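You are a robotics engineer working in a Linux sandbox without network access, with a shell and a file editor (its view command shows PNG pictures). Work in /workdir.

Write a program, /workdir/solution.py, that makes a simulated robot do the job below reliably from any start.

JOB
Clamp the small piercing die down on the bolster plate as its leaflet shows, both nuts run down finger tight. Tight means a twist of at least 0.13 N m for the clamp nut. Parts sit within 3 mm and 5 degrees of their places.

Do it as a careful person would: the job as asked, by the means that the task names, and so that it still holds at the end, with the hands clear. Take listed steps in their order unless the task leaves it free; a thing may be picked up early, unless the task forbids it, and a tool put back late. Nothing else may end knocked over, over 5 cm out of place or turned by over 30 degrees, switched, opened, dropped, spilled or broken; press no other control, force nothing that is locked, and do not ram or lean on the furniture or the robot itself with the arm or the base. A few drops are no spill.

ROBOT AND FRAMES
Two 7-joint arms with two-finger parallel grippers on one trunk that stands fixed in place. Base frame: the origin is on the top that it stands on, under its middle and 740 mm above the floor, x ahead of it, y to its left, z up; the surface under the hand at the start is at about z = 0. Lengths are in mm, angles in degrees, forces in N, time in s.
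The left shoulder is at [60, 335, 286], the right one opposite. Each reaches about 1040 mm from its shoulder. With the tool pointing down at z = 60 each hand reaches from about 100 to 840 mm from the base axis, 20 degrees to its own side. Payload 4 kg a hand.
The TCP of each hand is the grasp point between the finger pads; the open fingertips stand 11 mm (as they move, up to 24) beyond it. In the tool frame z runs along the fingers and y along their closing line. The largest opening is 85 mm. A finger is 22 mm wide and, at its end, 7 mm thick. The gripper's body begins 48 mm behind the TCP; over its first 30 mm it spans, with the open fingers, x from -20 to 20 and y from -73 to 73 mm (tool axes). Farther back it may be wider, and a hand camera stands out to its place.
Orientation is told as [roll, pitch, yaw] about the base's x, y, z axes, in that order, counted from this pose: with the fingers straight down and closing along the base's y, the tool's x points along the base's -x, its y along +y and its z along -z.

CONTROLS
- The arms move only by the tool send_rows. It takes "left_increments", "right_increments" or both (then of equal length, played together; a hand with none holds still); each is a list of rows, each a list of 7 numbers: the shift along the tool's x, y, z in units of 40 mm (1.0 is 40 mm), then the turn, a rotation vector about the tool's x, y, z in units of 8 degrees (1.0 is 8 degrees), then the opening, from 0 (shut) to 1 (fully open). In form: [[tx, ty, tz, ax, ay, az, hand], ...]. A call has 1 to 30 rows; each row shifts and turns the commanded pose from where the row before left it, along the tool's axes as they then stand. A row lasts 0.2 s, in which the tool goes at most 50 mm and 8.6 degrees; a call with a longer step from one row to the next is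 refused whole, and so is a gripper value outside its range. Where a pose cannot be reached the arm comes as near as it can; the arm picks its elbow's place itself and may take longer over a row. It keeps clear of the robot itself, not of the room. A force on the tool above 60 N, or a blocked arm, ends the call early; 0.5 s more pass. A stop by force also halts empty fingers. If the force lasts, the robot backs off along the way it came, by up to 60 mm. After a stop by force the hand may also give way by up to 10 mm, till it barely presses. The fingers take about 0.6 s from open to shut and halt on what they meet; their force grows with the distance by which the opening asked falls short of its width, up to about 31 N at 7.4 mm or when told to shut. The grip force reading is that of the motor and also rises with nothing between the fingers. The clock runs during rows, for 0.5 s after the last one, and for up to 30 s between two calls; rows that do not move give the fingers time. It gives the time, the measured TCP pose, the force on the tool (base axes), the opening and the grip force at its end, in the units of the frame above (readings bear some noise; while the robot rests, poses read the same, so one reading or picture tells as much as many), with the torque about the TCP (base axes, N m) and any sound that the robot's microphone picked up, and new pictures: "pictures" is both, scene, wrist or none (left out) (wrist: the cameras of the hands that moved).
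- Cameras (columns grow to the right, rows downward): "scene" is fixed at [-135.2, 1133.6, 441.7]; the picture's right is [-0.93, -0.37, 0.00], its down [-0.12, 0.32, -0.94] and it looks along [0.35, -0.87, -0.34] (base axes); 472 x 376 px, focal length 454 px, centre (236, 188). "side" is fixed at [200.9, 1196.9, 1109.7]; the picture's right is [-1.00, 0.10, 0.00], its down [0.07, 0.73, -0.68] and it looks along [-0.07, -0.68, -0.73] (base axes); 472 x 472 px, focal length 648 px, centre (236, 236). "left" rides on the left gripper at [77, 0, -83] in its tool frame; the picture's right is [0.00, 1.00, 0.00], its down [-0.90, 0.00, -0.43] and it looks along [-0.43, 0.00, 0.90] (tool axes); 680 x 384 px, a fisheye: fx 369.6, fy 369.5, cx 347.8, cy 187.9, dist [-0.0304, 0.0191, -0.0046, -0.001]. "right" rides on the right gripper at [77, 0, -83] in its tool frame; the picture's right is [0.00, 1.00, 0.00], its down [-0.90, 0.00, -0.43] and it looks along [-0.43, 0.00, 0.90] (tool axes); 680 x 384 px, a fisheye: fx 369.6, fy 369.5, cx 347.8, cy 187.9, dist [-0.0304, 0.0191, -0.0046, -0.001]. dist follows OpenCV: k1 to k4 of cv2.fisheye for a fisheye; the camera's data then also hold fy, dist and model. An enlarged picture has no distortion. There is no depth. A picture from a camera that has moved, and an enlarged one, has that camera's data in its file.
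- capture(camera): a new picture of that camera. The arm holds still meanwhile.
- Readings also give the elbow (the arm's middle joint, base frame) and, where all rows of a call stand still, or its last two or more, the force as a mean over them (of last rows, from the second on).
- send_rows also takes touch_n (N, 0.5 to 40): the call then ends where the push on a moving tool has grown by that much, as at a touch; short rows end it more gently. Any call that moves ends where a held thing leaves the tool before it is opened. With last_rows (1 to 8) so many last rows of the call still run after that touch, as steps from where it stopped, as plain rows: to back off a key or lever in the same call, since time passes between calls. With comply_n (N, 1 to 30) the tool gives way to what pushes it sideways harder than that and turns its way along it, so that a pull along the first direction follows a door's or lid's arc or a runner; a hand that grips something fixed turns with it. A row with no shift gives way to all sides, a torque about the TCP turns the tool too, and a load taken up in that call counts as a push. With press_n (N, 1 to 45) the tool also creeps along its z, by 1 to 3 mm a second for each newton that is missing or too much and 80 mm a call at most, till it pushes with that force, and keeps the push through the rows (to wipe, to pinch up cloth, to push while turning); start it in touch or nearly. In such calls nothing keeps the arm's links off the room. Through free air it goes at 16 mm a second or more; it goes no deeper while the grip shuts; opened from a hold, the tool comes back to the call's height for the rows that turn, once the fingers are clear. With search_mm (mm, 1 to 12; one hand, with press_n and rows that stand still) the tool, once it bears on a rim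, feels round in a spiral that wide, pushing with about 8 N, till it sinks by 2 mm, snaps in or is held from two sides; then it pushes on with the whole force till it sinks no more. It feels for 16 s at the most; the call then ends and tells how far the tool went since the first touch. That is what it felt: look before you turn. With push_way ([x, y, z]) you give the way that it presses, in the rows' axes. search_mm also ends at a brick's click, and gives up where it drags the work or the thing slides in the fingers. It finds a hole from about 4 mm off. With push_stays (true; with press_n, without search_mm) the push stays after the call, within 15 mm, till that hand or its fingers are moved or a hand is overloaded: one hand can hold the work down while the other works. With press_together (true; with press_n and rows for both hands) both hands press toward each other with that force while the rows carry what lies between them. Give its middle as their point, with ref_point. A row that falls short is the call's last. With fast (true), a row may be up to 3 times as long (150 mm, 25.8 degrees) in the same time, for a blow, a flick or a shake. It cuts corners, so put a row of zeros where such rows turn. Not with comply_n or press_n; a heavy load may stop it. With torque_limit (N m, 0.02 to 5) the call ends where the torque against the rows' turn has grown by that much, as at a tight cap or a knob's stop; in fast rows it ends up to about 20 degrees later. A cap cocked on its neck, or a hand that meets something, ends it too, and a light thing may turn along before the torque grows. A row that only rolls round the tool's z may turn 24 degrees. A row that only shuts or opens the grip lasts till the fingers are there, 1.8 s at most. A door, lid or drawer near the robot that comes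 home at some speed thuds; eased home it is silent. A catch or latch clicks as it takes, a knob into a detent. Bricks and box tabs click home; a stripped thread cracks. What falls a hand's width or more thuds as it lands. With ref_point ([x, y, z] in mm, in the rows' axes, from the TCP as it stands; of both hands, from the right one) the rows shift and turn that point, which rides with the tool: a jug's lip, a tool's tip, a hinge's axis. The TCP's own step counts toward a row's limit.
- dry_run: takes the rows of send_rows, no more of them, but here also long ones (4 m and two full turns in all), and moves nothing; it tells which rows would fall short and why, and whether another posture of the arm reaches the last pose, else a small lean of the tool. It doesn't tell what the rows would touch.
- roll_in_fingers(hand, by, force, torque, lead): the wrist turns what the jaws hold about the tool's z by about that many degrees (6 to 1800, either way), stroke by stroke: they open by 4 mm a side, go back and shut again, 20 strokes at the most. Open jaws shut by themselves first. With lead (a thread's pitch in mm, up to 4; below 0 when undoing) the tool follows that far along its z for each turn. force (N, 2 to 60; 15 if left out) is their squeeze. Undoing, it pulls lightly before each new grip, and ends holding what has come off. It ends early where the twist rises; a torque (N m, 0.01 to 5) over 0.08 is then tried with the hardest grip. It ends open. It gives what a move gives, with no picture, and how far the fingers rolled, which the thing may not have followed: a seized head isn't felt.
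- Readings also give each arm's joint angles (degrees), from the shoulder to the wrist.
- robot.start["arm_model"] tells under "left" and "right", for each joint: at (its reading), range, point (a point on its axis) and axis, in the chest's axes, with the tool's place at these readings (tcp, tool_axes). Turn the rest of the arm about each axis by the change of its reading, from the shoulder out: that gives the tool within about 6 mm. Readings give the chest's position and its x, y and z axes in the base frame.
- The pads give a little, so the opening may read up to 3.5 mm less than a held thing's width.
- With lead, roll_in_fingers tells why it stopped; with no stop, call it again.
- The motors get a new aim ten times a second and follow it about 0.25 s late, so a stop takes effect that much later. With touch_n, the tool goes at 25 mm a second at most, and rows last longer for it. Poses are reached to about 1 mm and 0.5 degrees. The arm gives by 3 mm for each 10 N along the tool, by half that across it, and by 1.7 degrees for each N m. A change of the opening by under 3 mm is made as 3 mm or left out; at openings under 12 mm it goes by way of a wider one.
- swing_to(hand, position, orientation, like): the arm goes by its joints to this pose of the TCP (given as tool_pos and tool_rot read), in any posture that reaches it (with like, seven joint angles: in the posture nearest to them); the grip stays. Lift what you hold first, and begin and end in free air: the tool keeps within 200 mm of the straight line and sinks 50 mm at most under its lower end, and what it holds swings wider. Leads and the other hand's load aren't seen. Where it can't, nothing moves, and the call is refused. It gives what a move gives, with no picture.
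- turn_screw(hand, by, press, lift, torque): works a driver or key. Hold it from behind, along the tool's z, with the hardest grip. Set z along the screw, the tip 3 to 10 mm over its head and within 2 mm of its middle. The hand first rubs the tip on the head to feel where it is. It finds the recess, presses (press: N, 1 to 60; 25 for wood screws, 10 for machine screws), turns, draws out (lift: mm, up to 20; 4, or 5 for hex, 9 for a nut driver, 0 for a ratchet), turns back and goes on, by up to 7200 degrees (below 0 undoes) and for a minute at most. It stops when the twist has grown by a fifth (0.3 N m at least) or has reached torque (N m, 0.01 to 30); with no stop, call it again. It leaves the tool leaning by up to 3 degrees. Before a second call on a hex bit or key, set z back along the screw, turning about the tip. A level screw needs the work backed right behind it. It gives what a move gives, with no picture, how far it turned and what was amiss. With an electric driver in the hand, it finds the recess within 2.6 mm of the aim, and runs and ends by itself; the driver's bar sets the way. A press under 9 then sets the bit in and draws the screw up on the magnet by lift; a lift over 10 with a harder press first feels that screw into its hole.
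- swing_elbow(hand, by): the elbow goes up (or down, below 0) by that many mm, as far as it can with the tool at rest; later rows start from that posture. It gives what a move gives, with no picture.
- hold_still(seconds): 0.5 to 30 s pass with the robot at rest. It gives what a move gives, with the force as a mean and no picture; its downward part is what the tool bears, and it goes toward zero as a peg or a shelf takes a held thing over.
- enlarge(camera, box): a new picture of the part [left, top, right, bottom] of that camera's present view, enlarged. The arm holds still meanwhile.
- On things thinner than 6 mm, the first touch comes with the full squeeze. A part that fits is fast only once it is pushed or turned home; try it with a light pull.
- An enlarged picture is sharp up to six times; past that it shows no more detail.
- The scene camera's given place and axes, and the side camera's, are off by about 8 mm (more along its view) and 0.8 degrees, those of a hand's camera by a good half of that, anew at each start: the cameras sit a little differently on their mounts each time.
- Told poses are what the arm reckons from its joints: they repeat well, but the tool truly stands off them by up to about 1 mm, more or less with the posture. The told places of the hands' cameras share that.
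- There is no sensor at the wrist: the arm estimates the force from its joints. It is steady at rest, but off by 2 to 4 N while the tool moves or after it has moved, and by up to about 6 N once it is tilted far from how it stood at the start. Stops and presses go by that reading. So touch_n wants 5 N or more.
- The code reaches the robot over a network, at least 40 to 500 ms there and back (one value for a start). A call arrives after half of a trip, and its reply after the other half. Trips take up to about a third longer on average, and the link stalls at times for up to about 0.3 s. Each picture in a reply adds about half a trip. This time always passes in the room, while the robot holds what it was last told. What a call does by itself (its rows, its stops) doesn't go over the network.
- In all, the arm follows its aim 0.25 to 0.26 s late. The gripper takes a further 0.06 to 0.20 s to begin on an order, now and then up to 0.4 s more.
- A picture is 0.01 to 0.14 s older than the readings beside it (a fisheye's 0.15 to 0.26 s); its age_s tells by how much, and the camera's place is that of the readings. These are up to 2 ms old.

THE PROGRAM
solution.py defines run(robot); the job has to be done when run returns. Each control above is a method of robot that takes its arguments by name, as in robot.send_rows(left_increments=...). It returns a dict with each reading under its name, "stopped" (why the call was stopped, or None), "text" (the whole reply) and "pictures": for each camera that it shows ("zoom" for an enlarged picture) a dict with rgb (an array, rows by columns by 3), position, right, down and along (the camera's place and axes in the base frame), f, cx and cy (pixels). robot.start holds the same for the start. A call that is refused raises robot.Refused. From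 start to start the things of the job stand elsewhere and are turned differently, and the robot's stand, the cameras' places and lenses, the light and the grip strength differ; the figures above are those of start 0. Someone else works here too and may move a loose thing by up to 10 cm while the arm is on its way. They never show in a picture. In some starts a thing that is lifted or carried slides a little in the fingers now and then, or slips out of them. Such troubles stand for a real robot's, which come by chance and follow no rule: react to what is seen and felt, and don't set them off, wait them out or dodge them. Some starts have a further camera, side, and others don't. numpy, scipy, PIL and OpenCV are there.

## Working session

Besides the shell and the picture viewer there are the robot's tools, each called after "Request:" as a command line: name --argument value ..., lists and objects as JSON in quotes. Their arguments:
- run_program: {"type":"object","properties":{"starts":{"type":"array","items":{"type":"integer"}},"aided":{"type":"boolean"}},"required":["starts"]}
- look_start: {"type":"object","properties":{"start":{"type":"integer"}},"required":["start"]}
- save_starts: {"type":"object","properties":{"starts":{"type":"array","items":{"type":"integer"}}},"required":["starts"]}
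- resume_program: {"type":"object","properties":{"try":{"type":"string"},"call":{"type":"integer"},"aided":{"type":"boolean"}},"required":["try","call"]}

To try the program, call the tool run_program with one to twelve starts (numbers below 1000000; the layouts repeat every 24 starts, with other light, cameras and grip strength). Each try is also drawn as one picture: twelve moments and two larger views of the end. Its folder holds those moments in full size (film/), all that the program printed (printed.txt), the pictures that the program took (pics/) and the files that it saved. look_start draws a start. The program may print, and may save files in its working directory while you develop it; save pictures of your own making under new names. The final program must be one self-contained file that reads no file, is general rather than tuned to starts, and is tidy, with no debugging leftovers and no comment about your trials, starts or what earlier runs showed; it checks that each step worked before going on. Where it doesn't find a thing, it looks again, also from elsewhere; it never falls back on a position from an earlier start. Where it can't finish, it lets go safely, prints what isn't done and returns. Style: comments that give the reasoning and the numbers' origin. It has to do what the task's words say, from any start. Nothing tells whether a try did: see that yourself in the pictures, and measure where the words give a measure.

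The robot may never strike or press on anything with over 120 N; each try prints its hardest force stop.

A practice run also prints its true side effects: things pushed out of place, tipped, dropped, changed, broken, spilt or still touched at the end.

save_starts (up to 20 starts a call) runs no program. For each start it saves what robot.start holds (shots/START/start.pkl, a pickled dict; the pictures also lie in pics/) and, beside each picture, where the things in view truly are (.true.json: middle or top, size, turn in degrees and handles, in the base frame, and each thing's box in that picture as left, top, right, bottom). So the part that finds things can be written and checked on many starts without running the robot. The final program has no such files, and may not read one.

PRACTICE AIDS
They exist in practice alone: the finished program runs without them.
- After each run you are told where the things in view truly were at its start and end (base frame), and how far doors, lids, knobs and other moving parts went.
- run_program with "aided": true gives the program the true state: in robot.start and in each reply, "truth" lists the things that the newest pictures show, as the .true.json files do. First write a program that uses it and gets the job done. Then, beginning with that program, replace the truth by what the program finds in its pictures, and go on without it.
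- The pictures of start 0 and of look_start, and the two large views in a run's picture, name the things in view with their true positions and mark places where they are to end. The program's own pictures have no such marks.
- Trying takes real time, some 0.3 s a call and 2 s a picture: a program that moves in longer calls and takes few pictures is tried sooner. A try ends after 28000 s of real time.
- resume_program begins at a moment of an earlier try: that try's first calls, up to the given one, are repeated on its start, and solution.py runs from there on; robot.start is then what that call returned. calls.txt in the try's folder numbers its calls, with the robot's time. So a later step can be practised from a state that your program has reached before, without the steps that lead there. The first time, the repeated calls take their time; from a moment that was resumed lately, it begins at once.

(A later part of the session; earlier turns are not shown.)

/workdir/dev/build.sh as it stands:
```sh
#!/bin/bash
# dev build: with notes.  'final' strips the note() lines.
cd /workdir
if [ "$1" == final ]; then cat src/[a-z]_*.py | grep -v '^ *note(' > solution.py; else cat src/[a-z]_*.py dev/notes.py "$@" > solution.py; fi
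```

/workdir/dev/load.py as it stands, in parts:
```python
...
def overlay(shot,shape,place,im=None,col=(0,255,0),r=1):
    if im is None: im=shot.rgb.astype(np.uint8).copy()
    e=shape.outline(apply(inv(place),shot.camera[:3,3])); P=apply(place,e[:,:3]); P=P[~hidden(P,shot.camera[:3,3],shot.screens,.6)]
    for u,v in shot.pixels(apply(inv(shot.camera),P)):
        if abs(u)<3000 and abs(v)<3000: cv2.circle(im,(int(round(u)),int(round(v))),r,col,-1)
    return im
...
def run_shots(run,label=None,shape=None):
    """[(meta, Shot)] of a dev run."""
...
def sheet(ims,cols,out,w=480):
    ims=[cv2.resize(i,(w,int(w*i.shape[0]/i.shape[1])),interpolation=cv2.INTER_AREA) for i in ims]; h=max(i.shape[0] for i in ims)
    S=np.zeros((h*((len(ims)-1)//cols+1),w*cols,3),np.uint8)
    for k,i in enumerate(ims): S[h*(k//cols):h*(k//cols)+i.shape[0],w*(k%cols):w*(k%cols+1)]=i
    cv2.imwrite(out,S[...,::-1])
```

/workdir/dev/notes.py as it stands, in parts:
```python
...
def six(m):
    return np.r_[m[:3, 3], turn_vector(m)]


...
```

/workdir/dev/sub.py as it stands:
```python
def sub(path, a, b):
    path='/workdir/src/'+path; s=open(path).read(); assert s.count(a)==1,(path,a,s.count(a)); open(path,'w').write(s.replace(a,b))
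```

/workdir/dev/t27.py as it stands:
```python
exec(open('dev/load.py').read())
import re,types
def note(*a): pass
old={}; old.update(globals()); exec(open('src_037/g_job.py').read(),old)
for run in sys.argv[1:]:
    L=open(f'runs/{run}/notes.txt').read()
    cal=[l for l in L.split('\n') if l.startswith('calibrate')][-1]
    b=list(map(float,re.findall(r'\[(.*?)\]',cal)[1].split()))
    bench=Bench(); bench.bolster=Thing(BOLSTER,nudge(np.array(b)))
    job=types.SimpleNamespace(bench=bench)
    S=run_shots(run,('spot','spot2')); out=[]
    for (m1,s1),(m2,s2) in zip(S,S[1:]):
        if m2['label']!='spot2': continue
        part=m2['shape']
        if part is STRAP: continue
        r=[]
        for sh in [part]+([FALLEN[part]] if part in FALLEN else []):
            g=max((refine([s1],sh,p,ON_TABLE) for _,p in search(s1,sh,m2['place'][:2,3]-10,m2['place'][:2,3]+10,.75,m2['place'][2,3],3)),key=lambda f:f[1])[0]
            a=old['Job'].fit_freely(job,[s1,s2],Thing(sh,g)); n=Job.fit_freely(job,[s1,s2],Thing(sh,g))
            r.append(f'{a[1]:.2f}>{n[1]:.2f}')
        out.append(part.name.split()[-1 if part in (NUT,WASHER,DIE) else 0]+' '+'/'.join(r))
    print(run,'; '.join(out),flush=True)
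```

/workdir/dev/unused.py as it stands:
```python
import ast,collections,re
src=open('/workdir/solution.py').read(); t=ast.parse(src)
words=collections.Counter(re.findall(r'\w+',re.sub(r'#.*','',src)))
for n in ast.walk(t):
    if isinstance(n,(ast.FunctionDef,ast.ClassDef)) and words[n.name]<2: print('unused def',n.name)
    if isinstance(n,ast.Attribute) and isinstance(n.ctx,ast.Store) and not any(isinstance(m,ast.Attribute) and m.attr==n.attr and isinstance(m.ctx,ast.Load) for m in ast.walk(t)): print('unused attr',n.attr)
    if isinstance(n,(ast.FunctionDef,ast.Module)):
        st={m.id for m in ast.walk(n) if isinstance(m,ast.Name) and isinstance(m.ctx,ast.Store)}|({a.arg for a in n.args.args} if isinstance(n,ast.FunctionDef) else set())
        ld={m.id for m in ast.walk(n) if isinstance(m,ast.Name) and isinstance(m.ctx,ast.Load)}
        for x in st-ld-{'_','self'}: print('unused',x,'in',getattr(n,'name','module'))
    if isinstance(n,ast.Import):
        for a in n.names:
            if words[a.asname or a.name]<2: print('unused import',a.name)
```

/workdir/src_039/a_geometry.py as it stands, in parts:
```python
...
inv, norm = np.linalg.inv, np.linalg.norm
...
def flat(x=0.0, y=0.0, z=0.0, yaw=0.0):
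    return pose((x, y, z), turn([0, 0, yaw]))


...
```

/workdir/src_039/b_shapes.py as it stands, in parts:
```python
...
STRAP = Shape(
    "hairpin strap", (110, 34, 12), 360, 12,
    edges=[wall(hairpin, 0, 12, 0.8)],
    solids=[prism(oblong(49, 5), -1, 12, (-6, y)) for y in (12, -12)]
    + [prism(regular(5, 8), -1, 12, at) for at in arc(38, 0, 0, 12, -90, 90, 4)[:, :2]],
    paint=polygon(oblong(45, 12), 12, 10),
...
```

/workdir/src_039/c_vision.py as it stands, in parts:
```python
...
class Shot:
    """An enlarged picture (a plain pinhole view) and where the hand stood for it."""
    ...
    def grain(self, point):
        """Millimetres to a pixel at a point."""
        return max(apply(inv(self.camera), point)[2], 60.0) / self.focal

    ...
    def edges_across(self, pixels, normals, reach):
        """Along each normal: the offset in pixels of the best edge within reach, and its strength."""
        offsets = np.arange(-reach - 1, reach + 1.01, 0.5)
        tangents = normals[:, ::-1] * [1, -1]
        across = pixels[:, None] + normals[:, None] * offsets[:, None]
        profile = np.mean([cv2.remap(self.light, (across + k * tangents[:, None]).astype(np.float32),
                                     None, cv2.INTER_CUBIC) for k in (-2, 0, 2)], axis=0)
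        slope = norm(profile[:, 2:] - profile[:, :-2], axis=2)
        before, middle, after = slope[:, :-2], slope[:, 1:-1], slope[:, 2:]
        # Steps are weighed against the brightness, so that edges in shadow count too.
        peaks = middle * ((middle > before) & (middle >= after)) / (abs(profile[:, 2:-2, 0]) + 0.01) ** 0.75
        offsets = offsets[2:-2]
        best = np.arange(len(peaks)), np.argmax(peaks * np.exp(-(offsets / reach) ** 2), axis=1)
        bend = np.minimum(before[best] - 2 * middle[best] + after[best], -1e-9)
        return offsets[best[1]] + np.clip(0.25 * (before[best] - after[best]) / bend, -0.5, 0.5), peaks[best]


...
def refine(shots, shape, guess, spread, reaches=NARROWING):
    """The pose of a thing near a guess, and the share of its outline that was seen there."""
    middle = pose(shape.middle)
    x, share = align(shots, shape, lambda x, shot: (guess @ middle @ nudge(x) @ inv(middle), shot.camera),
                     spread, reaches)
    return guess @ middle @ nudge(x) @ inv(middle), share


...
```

```bash
cd /workdir && python3 - <<'EOF'
import glob,re,numpy as np,collections
S=collections.defaultdict(list); R=[]
for f in glob.glob('runs/03[89]_start*/notes.txt'):
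    for l in open(f):
        m=re.match(r'( held| plate| check \D+| nut) ?([\d.]+) ',l)
        if m: S[m[1].strip()].append(float(m[2]))
        if l.startswith(' check'):
            v=list(map(float,re.findall(r'\[(.*?)\]',l)[0].split())); S['dist'].append(np.hypot(v[0],v[1]))
        if l.startswith('calibrate'): S['cal'].append(float(l.split()[-1]))
        if l.startswith('leaflet score'): S['leaf'].append(float(l.split()[-1]))
        if l.startswith(' roll'): R.append(re.sub(r'[-\d.]+','#',l.split('[')[0]).strip())
for k,v in S.items(): print(k,len(v),np.percentile(v,[0,5,50,95,100]).round(2))
print(collections.Counter(R))
EOF
```

```text
cal 34 [0.77 0.82 0.87 0.9  0.9 ]
leaf 12 [0.45 0.46 0.48 0.53 0.53]
held 200 [0.51 0.74 0.94 0.99 1.  ]
plate 478 [0.57 0.71 0.86 0.97 1.  ]
check riser block 34 [0.83 0.84 0.91 0.95 0.96]
dist 286 [0.03 0.18 0.62 1.28 1.77]
check piercing die 17 [0.73 0.82 0.89 0.94 0.94]
check heel block 102 [0.82 0.91 0.96 0.99 0.99]
check hairpin strap 99 [0.7  0.74 0.86 0.93 0.95]
check clamp washer 34 [0.92 0.93 0.96 0.99 0.99]
nut 133 [0.66 0.88 0.94 0.97 0.99]
Counter({'roll # # None': 84, 'roll # # the twist at the wrist rose to the torque asked for': 68})
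```

```bash
cd /workdir && grep -n -A9 'PLAN hairpin' runs/039_start113/notes.txt | cut -c1-150 | grep -v -e down -e grip; grep -h -A6 'PLAN hairpin' runs/03[89]_start*/notes.txt | grep '^ held' | awk '{print $2}' | sort -n | tr '\n' ' '; cat > dev/t28.py <<'EOF'
exec(open('dev/load.py').read())
ims=[]
for m,s in run_shots('039_start113',('held',),'strap'):
    p,sh=refine([s],STRAP,m['place'],(1.5,1.5,1,.01,.01,1)); print(sh,s.rgb.shape,s.grain(p[:3,3]))
    ims+=[s.rgb.astype(np.uint8),overlay(s,STRAP,p)]
sheet(ims,2,'/tmp/st.png',640)
EOF
python3 dev/t28.py
```

```text
80:PLAN hairpin strap left transfer 0 0.5 34 0.0 0 0.0 [368.58 -32.54  -0.  ] [345.79 321.59  61.95]
81-spot hairpin strap False [np.float64(-0.000115193016328341)] [0.92, 0.72, 0.62] [0.92, 0.77, 0.72]
82:PLAN hairpin strap left transfer 0 0.0 34 0.0 0 0.0 [368.92 -31.9    0.  ] [345.79 321.59  61.95]
85- held 0.53 [-0.06 -0.06  0.49  0.    0.   -0.18]
86- in hand [0.7, 0.65, 0.64, 0.37, 0.24] [-0.17 -0.01 -0.07  0.03  0.55 -0.01] 33.9
87- plate 0.82 [ 0.21  0.22 -0.34] [-0.12 -0.05 -0.42]
88- put True 0.7 [-0.64  0.28  0.7  -0.   -0.07 -0.31] [-0.2 -1.9 -1.6]
89- set [-0.64  0.18  0.9  -0.   -0.07 -0.31]
90- plate 0.88 [ 0.46  0.08 -0.33] [-0.12 -0.03 -0.46]
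91- check hairpin strap 0.84 [-0.84  0.08  0.   -0.    0.   -0.38]
92:PLAN hairpin strap left transfer 0 1.94 34 0.0 0 0.0 [451.01  45.81   0.  ] [346.59 117.59  62.07]
93-spot hairpin strap False [np.float64(0.00017156904376491866)] [0.92, 0.72, 0.63] [0.81, 0.65, 0.62]
94:PLAN hairpin strap left transfer 0 1.6 34 0.0 0 0.0 [450.31  45.38   0.  ] [346.59 117.59  62.07]
97- held 0.51 [-0.4  -0.05  0.21  0.    0.    0.04]
98- in hand [0.66, 0.61, 0.56, 0.33, 0.25] [-0.05 -0.   -0.03  0.01  0.11 -0.01] 33.9
99- plate 0.78 [-0.87  0.48 -0.32] [ 0.03  0.01 -0.35]
100- put True 1.01 [ 0.46  0.25  1.01  0.05 -0.4  -0.09] [-0.7 -1.8 -3.7]
101- set [ 0.46  0.35  1.21  0.05 -0.4  -0.09]
102- plate 0.82 [-0.81  0.24  0.08] [ 0.08 -0.   -0.41]
103- check hairpin strap 0.7 [ 0.63  0.38  0.    0.   -0.   -0.2 ]
0.51 0.53 0.63 0.67 0.69 0.69 0.7 0.7 0.7 0.73 0.74 0.74 0.75 0.75 0.75 0.75 0.75 0.76 0.76 0.76 0.79 0.79 0.79 0.8 0.81 0.81 0.81 0.82 0.82 0.83 0.83 0.84 0.84 0.9 0.9 0.91 0.5293040293040293 (680, 680, 3) 0.21647320198931003
0.5146520146520146 (680, 680, 3) 0.21714151573358847
```

View /tmp/st.png

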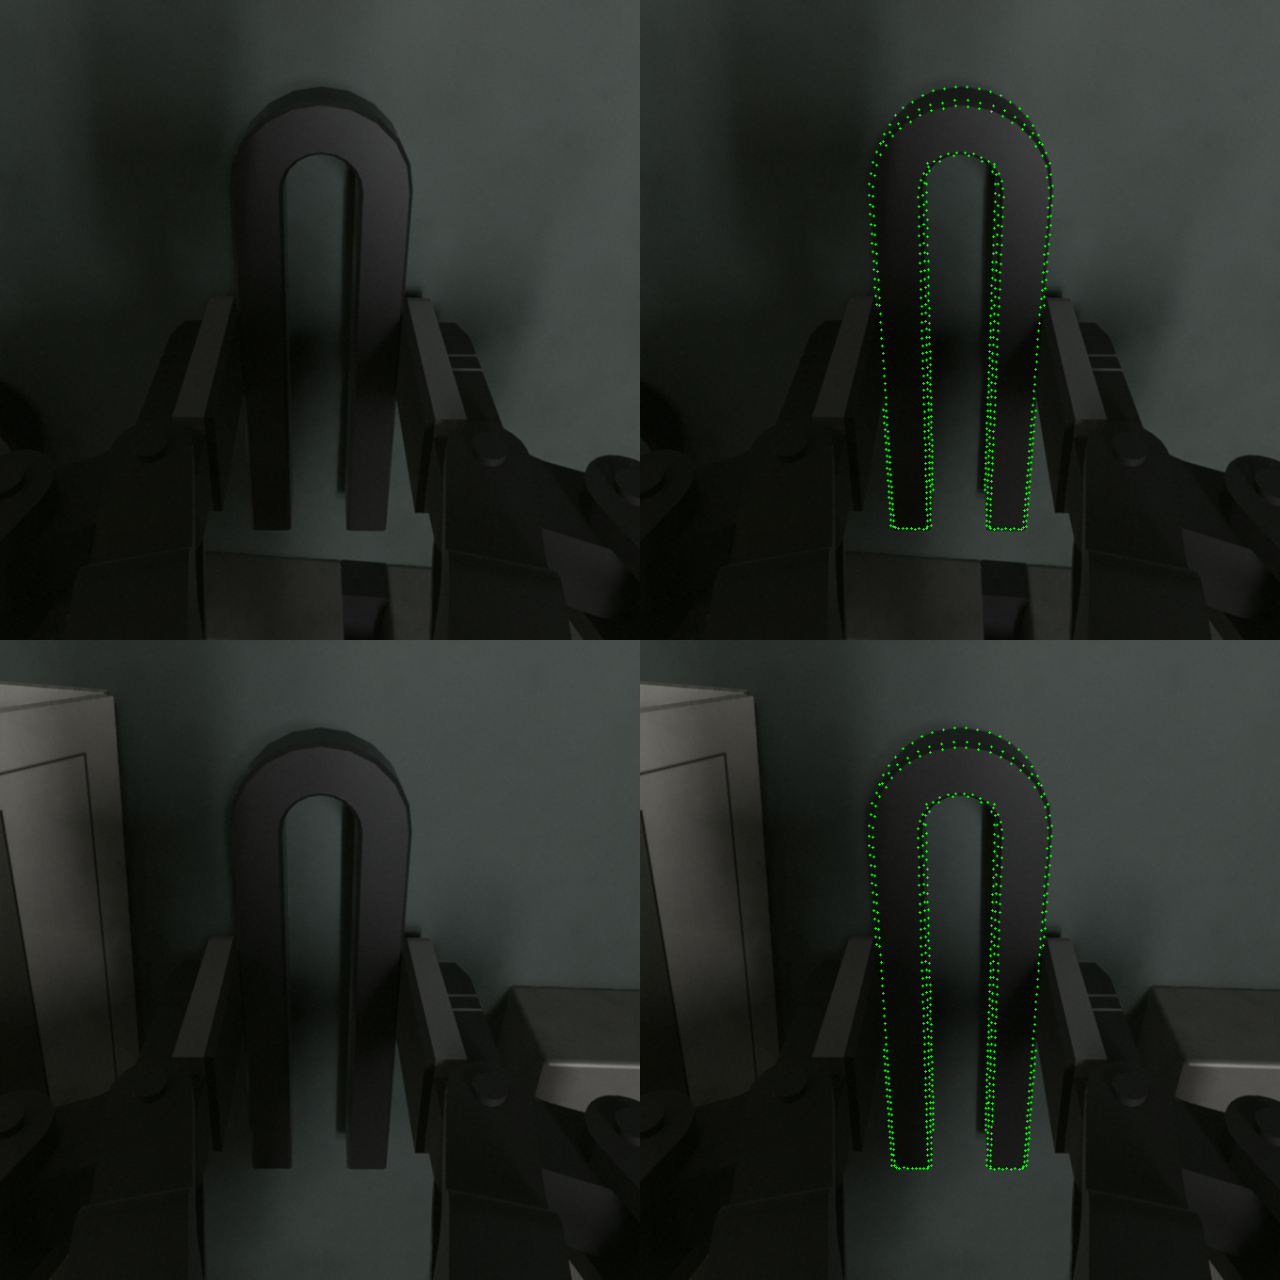

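```bash
cd /workdir && cat > dev/t30.py <<'EOF'
exec(open('dev/load.py').read())
import collections
def note(*a): pass
src=open('src/c_vision.py').read(); V={}
for fl in ('0.01','0.004','0.002'):
    g=dict(globals()); exec(src.replace('0]) + 0.01) ** 0.75',f'0]) + {fl}) ** 0.75'),g); V[fl]=g['Shot'].edges_across
for run in sys.argv[1:]:
    R=collections.defaultdict(list)
    for m,s in run_shots(run,('held','check')):
        sh=m['shape']; sp=(1.5,1.5,1,.01,.01,1); base=None
        for fl,f in V.items():
            Shot.edges_across=f
            p,share=refine([s],sh,m['place'],sp); base=p if base is None else base
            R[fl,'true'].append(share); R[fl,'move'].append(norm(p[:3,3]-base[:3,3]))
            R[fl,'false'].append(refine([s],sh,m['place']@flat(9,6,0,25),sp)[1])
    print(run,' | '.join(f"{fl}: min {min(R[fl,'true']):.2f} med {np.median(R[fl,'true']):.2f} false {np.median(R[fl,'false']):.2f}/{max(R[fl,'false']):.2f} move {max(R[fl,'move']):.2f}" for fl in V),flush=True)
EOF
grep -c '0\]) + 0.01) \*\* 0.75' src/c_vision.py; (timeout 560 python3 dev/t30.py 039_start113 039_start96 039_start103 039_start110 039_start112 039_start101 > /tmp/o1 &  timeout 560 python3 dev/t30.py 039_start97 039_start99 039_start100 039_start114 039_start115 038_start20 > /tmp/o2; wait); cat /tmp/o1 /tmp/o2
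```

```text
1
039_start113 0.01: min 0.51 med 0.89 false 0.12/0.29 move 0.00 | 0.004: min 0.64 med 0.89 false 0.13/0.32 move 0.04 | 0.002: min 0.69 med 0.90 false 0.14/0.32 move 0.03
039_start96 0.01: min 0.75 med 0.92 false 0.13/0.38 move 0.00 | 0.004: min 0.82 med 0.94 false 0.15/0.38 move 0.03 | 0.002: min 0.83 med 0.94 false 0.15/0.38 move 0.04
039_start103 0.01: min 0.69 med 0.92 false 0.16/0.36 move 0.00 | 0.004: min 0.74 med 0.93 false 0.18/0.37 move 0.18 | 0.002: min 0.75 med 0.93 false 0.20/0.39 move 0.18
039_start110 0.01: min 0.70 med 0.92 false 0.16/0.31 move 0.00 | 0.004: min 0.81 med 0.94 false 0.18/0.34 move 0.93 | 0.002: min 0.81 med 0.94 false 0.18/0.35 move 0.92
039_start112 0.01: min 0.63 med 0.94 false 0.15/0.32 move 0.00 | 0.004: min 0.68 med 0.95 false 0.16/0.33 move 0.12 | 0.002: min 0.71 med 0.95 false 0.17/0.33 move 0.11
039_start101 0.01: min 0.69 med 0.93 false 0.13/0.29 move 0.00 | 0.004: min 0.76 med 0.93 false 0.13/0.30 move 0.02 | 0.002: min 0.77 med 0.94 false 0.13/0.30 move 0.02
039_start97 0.01: min 0.76 med 0.94 false 0.16/0.30 move 0.00 | 0.004: min 0.79 med 0.94 false 0.18/0.32 move 0.39 | 0.002: min 0.80 med 0.94 false 0.17/0.30 move 0.04
039_start99 0.01: min 0.79 med 0.93 false 0.13/0.34 move 0.00 | 0.004: min 0.84 med 0.94 false 0.14/0.35 move 0.02 | 0.002: min 0.86 med 0.94 false 0.15/0.35 move 0.02
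039_start100 0.01: min 0.70 med 0.92 false 0.13/0.35 move 0.00 | 0.004: min 0.80 med 0.93 false 0.14/0.36 move 0.05 | 0.002: min 0.82 med 0.93 false 0.15/0.36 move 0.03
039_start114 0.01: min 0.77 med 0.93 false 0.19/0.31 move 0.00 | 0.004: min 0.79 med 0.94 false 0.19/0.34 move 0.10 | 0.002: min 0.79 med 0.94 false 0.21/0.35 move 0.20
039_start115 0.01: min 0.39 med 0.94 false 0.17/0.29 move 0.00 | 0.004: min 0.45 med 0.94 false 0.17/0.32 move 0.10 | 0.002: min 0.49 med 0.94 false 0.18/0.36 move 0.84
038_start20 0.01: min 0.74 med 0.93 false 0.17/0.35 move 0.00 | 0.004: min 0.79 med 0.93 false 0.18/0.37 move 0.05 | 0.002: min 0.83 med 0.94 false 0.18/0.37 move 0.05
```

```bash
cd /workdir && cat > dev/t31.py <<'EOF'
exec(open('dev/t30.py').read().split('for run in sys.argv')[0])
for run in ('039_start110','039_start115'):
  for m,s in run_shots(run,('held','check')):
    out=[]
    for fl in ('0.01','0.002'):
        Shot.edges_across=V[fl]; p,share=refine([s],m['shape'],m['place'],(1.5,1.5,1,.01,.01,1)); out.append((share,six(inv(m['place'])@p)[:3]))
    if norm(out[0][1]-out[1][1])>0.5: print(run,m['label'],m['shape'].name,*[(round(a,2),b) for a,b in out])
EOF
python3 dev/t31.py; python3 - <<'EOF'
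exec(open('dev/sub.py').read())
sub('c_vision.py','''        # Steps are weighed against the brightness, so that edges in shadow count too.
        peaks = middle * ((middle > before) & (middle >= after)) / (abs(profile[:, 2:-2, 0]) + 0.01) ** 0.75
''','''        # Steps are weighed against the brightness, so that edges in the hand's shadow count too;
        # the 0.002 (a pixel value of 12) keeps the grain in black areas from counting.
        peaks = middle * ((middle > before) & (middle >= after)) / (abs(profile[:, 2:-2, 0]) + 0.002) ** 0.75
''')
EOF
timeout 500 python3 dev/t27.py 037_start9 037_start11 034_start8 039_start98 039_start115 | sed 's/[0-9.]*>//g'
```

```text
039_start110 check hairpin strap (0.9, array([ 1.44, -0.39,  0.45])) (0.81, array([ 0.52, -0.39,  0.47]))
039_start115 held clamp nut (0.52, array([-0.58, -0.5 ,  0.46])) (0.5, array([ 0.26, -0.4 ,  0.39]))
037_start9 die 0.77; riser 0.30/0.88; riser 0.24/0.84; riser 0.75/0.50; heel 0.96/0.33; heel 0.95/0.33; heel 0.97/0.36; washer 0.84; washer 0.92; nut 0.93/0.56
037_start11 die 0.77; riser 0.72/0.64; washer 0.84; washer 0.96; nut 0.92/0.57; nut 0.92/0.54; nut 0.95/0.50; nut 0.94/0.55; nut 0.94/0.53
034_start8 die 0.76; nut 0.90/0.41; riser 0.37/0.71; riser 0.31/0.72
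039_start98 riser 0.62/0.55; die 0.81; die 0.73; heel 0.41/0.89
039_start115 nut 0.33/0.81
```

```bash
cd /workdir && dev/build.sh final && python3 -m py_compile solution.py && python3 dev/unused.py; grep -n -i -E 'note\(|truth|open\(|pickle|trial|earlier run|debug' solution.py; awk 'length>118' solution.py | wc -l; wc -l solution.py; md5sum solution.py; cp solution.py final_a.py
```

```text
unused eye in marks
320:    "trial blank", (185, 120, 41), 180, 41,
0
1821 solution.py
9bb49dc939f09b7d4f2bfdd67453e710  solution.py
```

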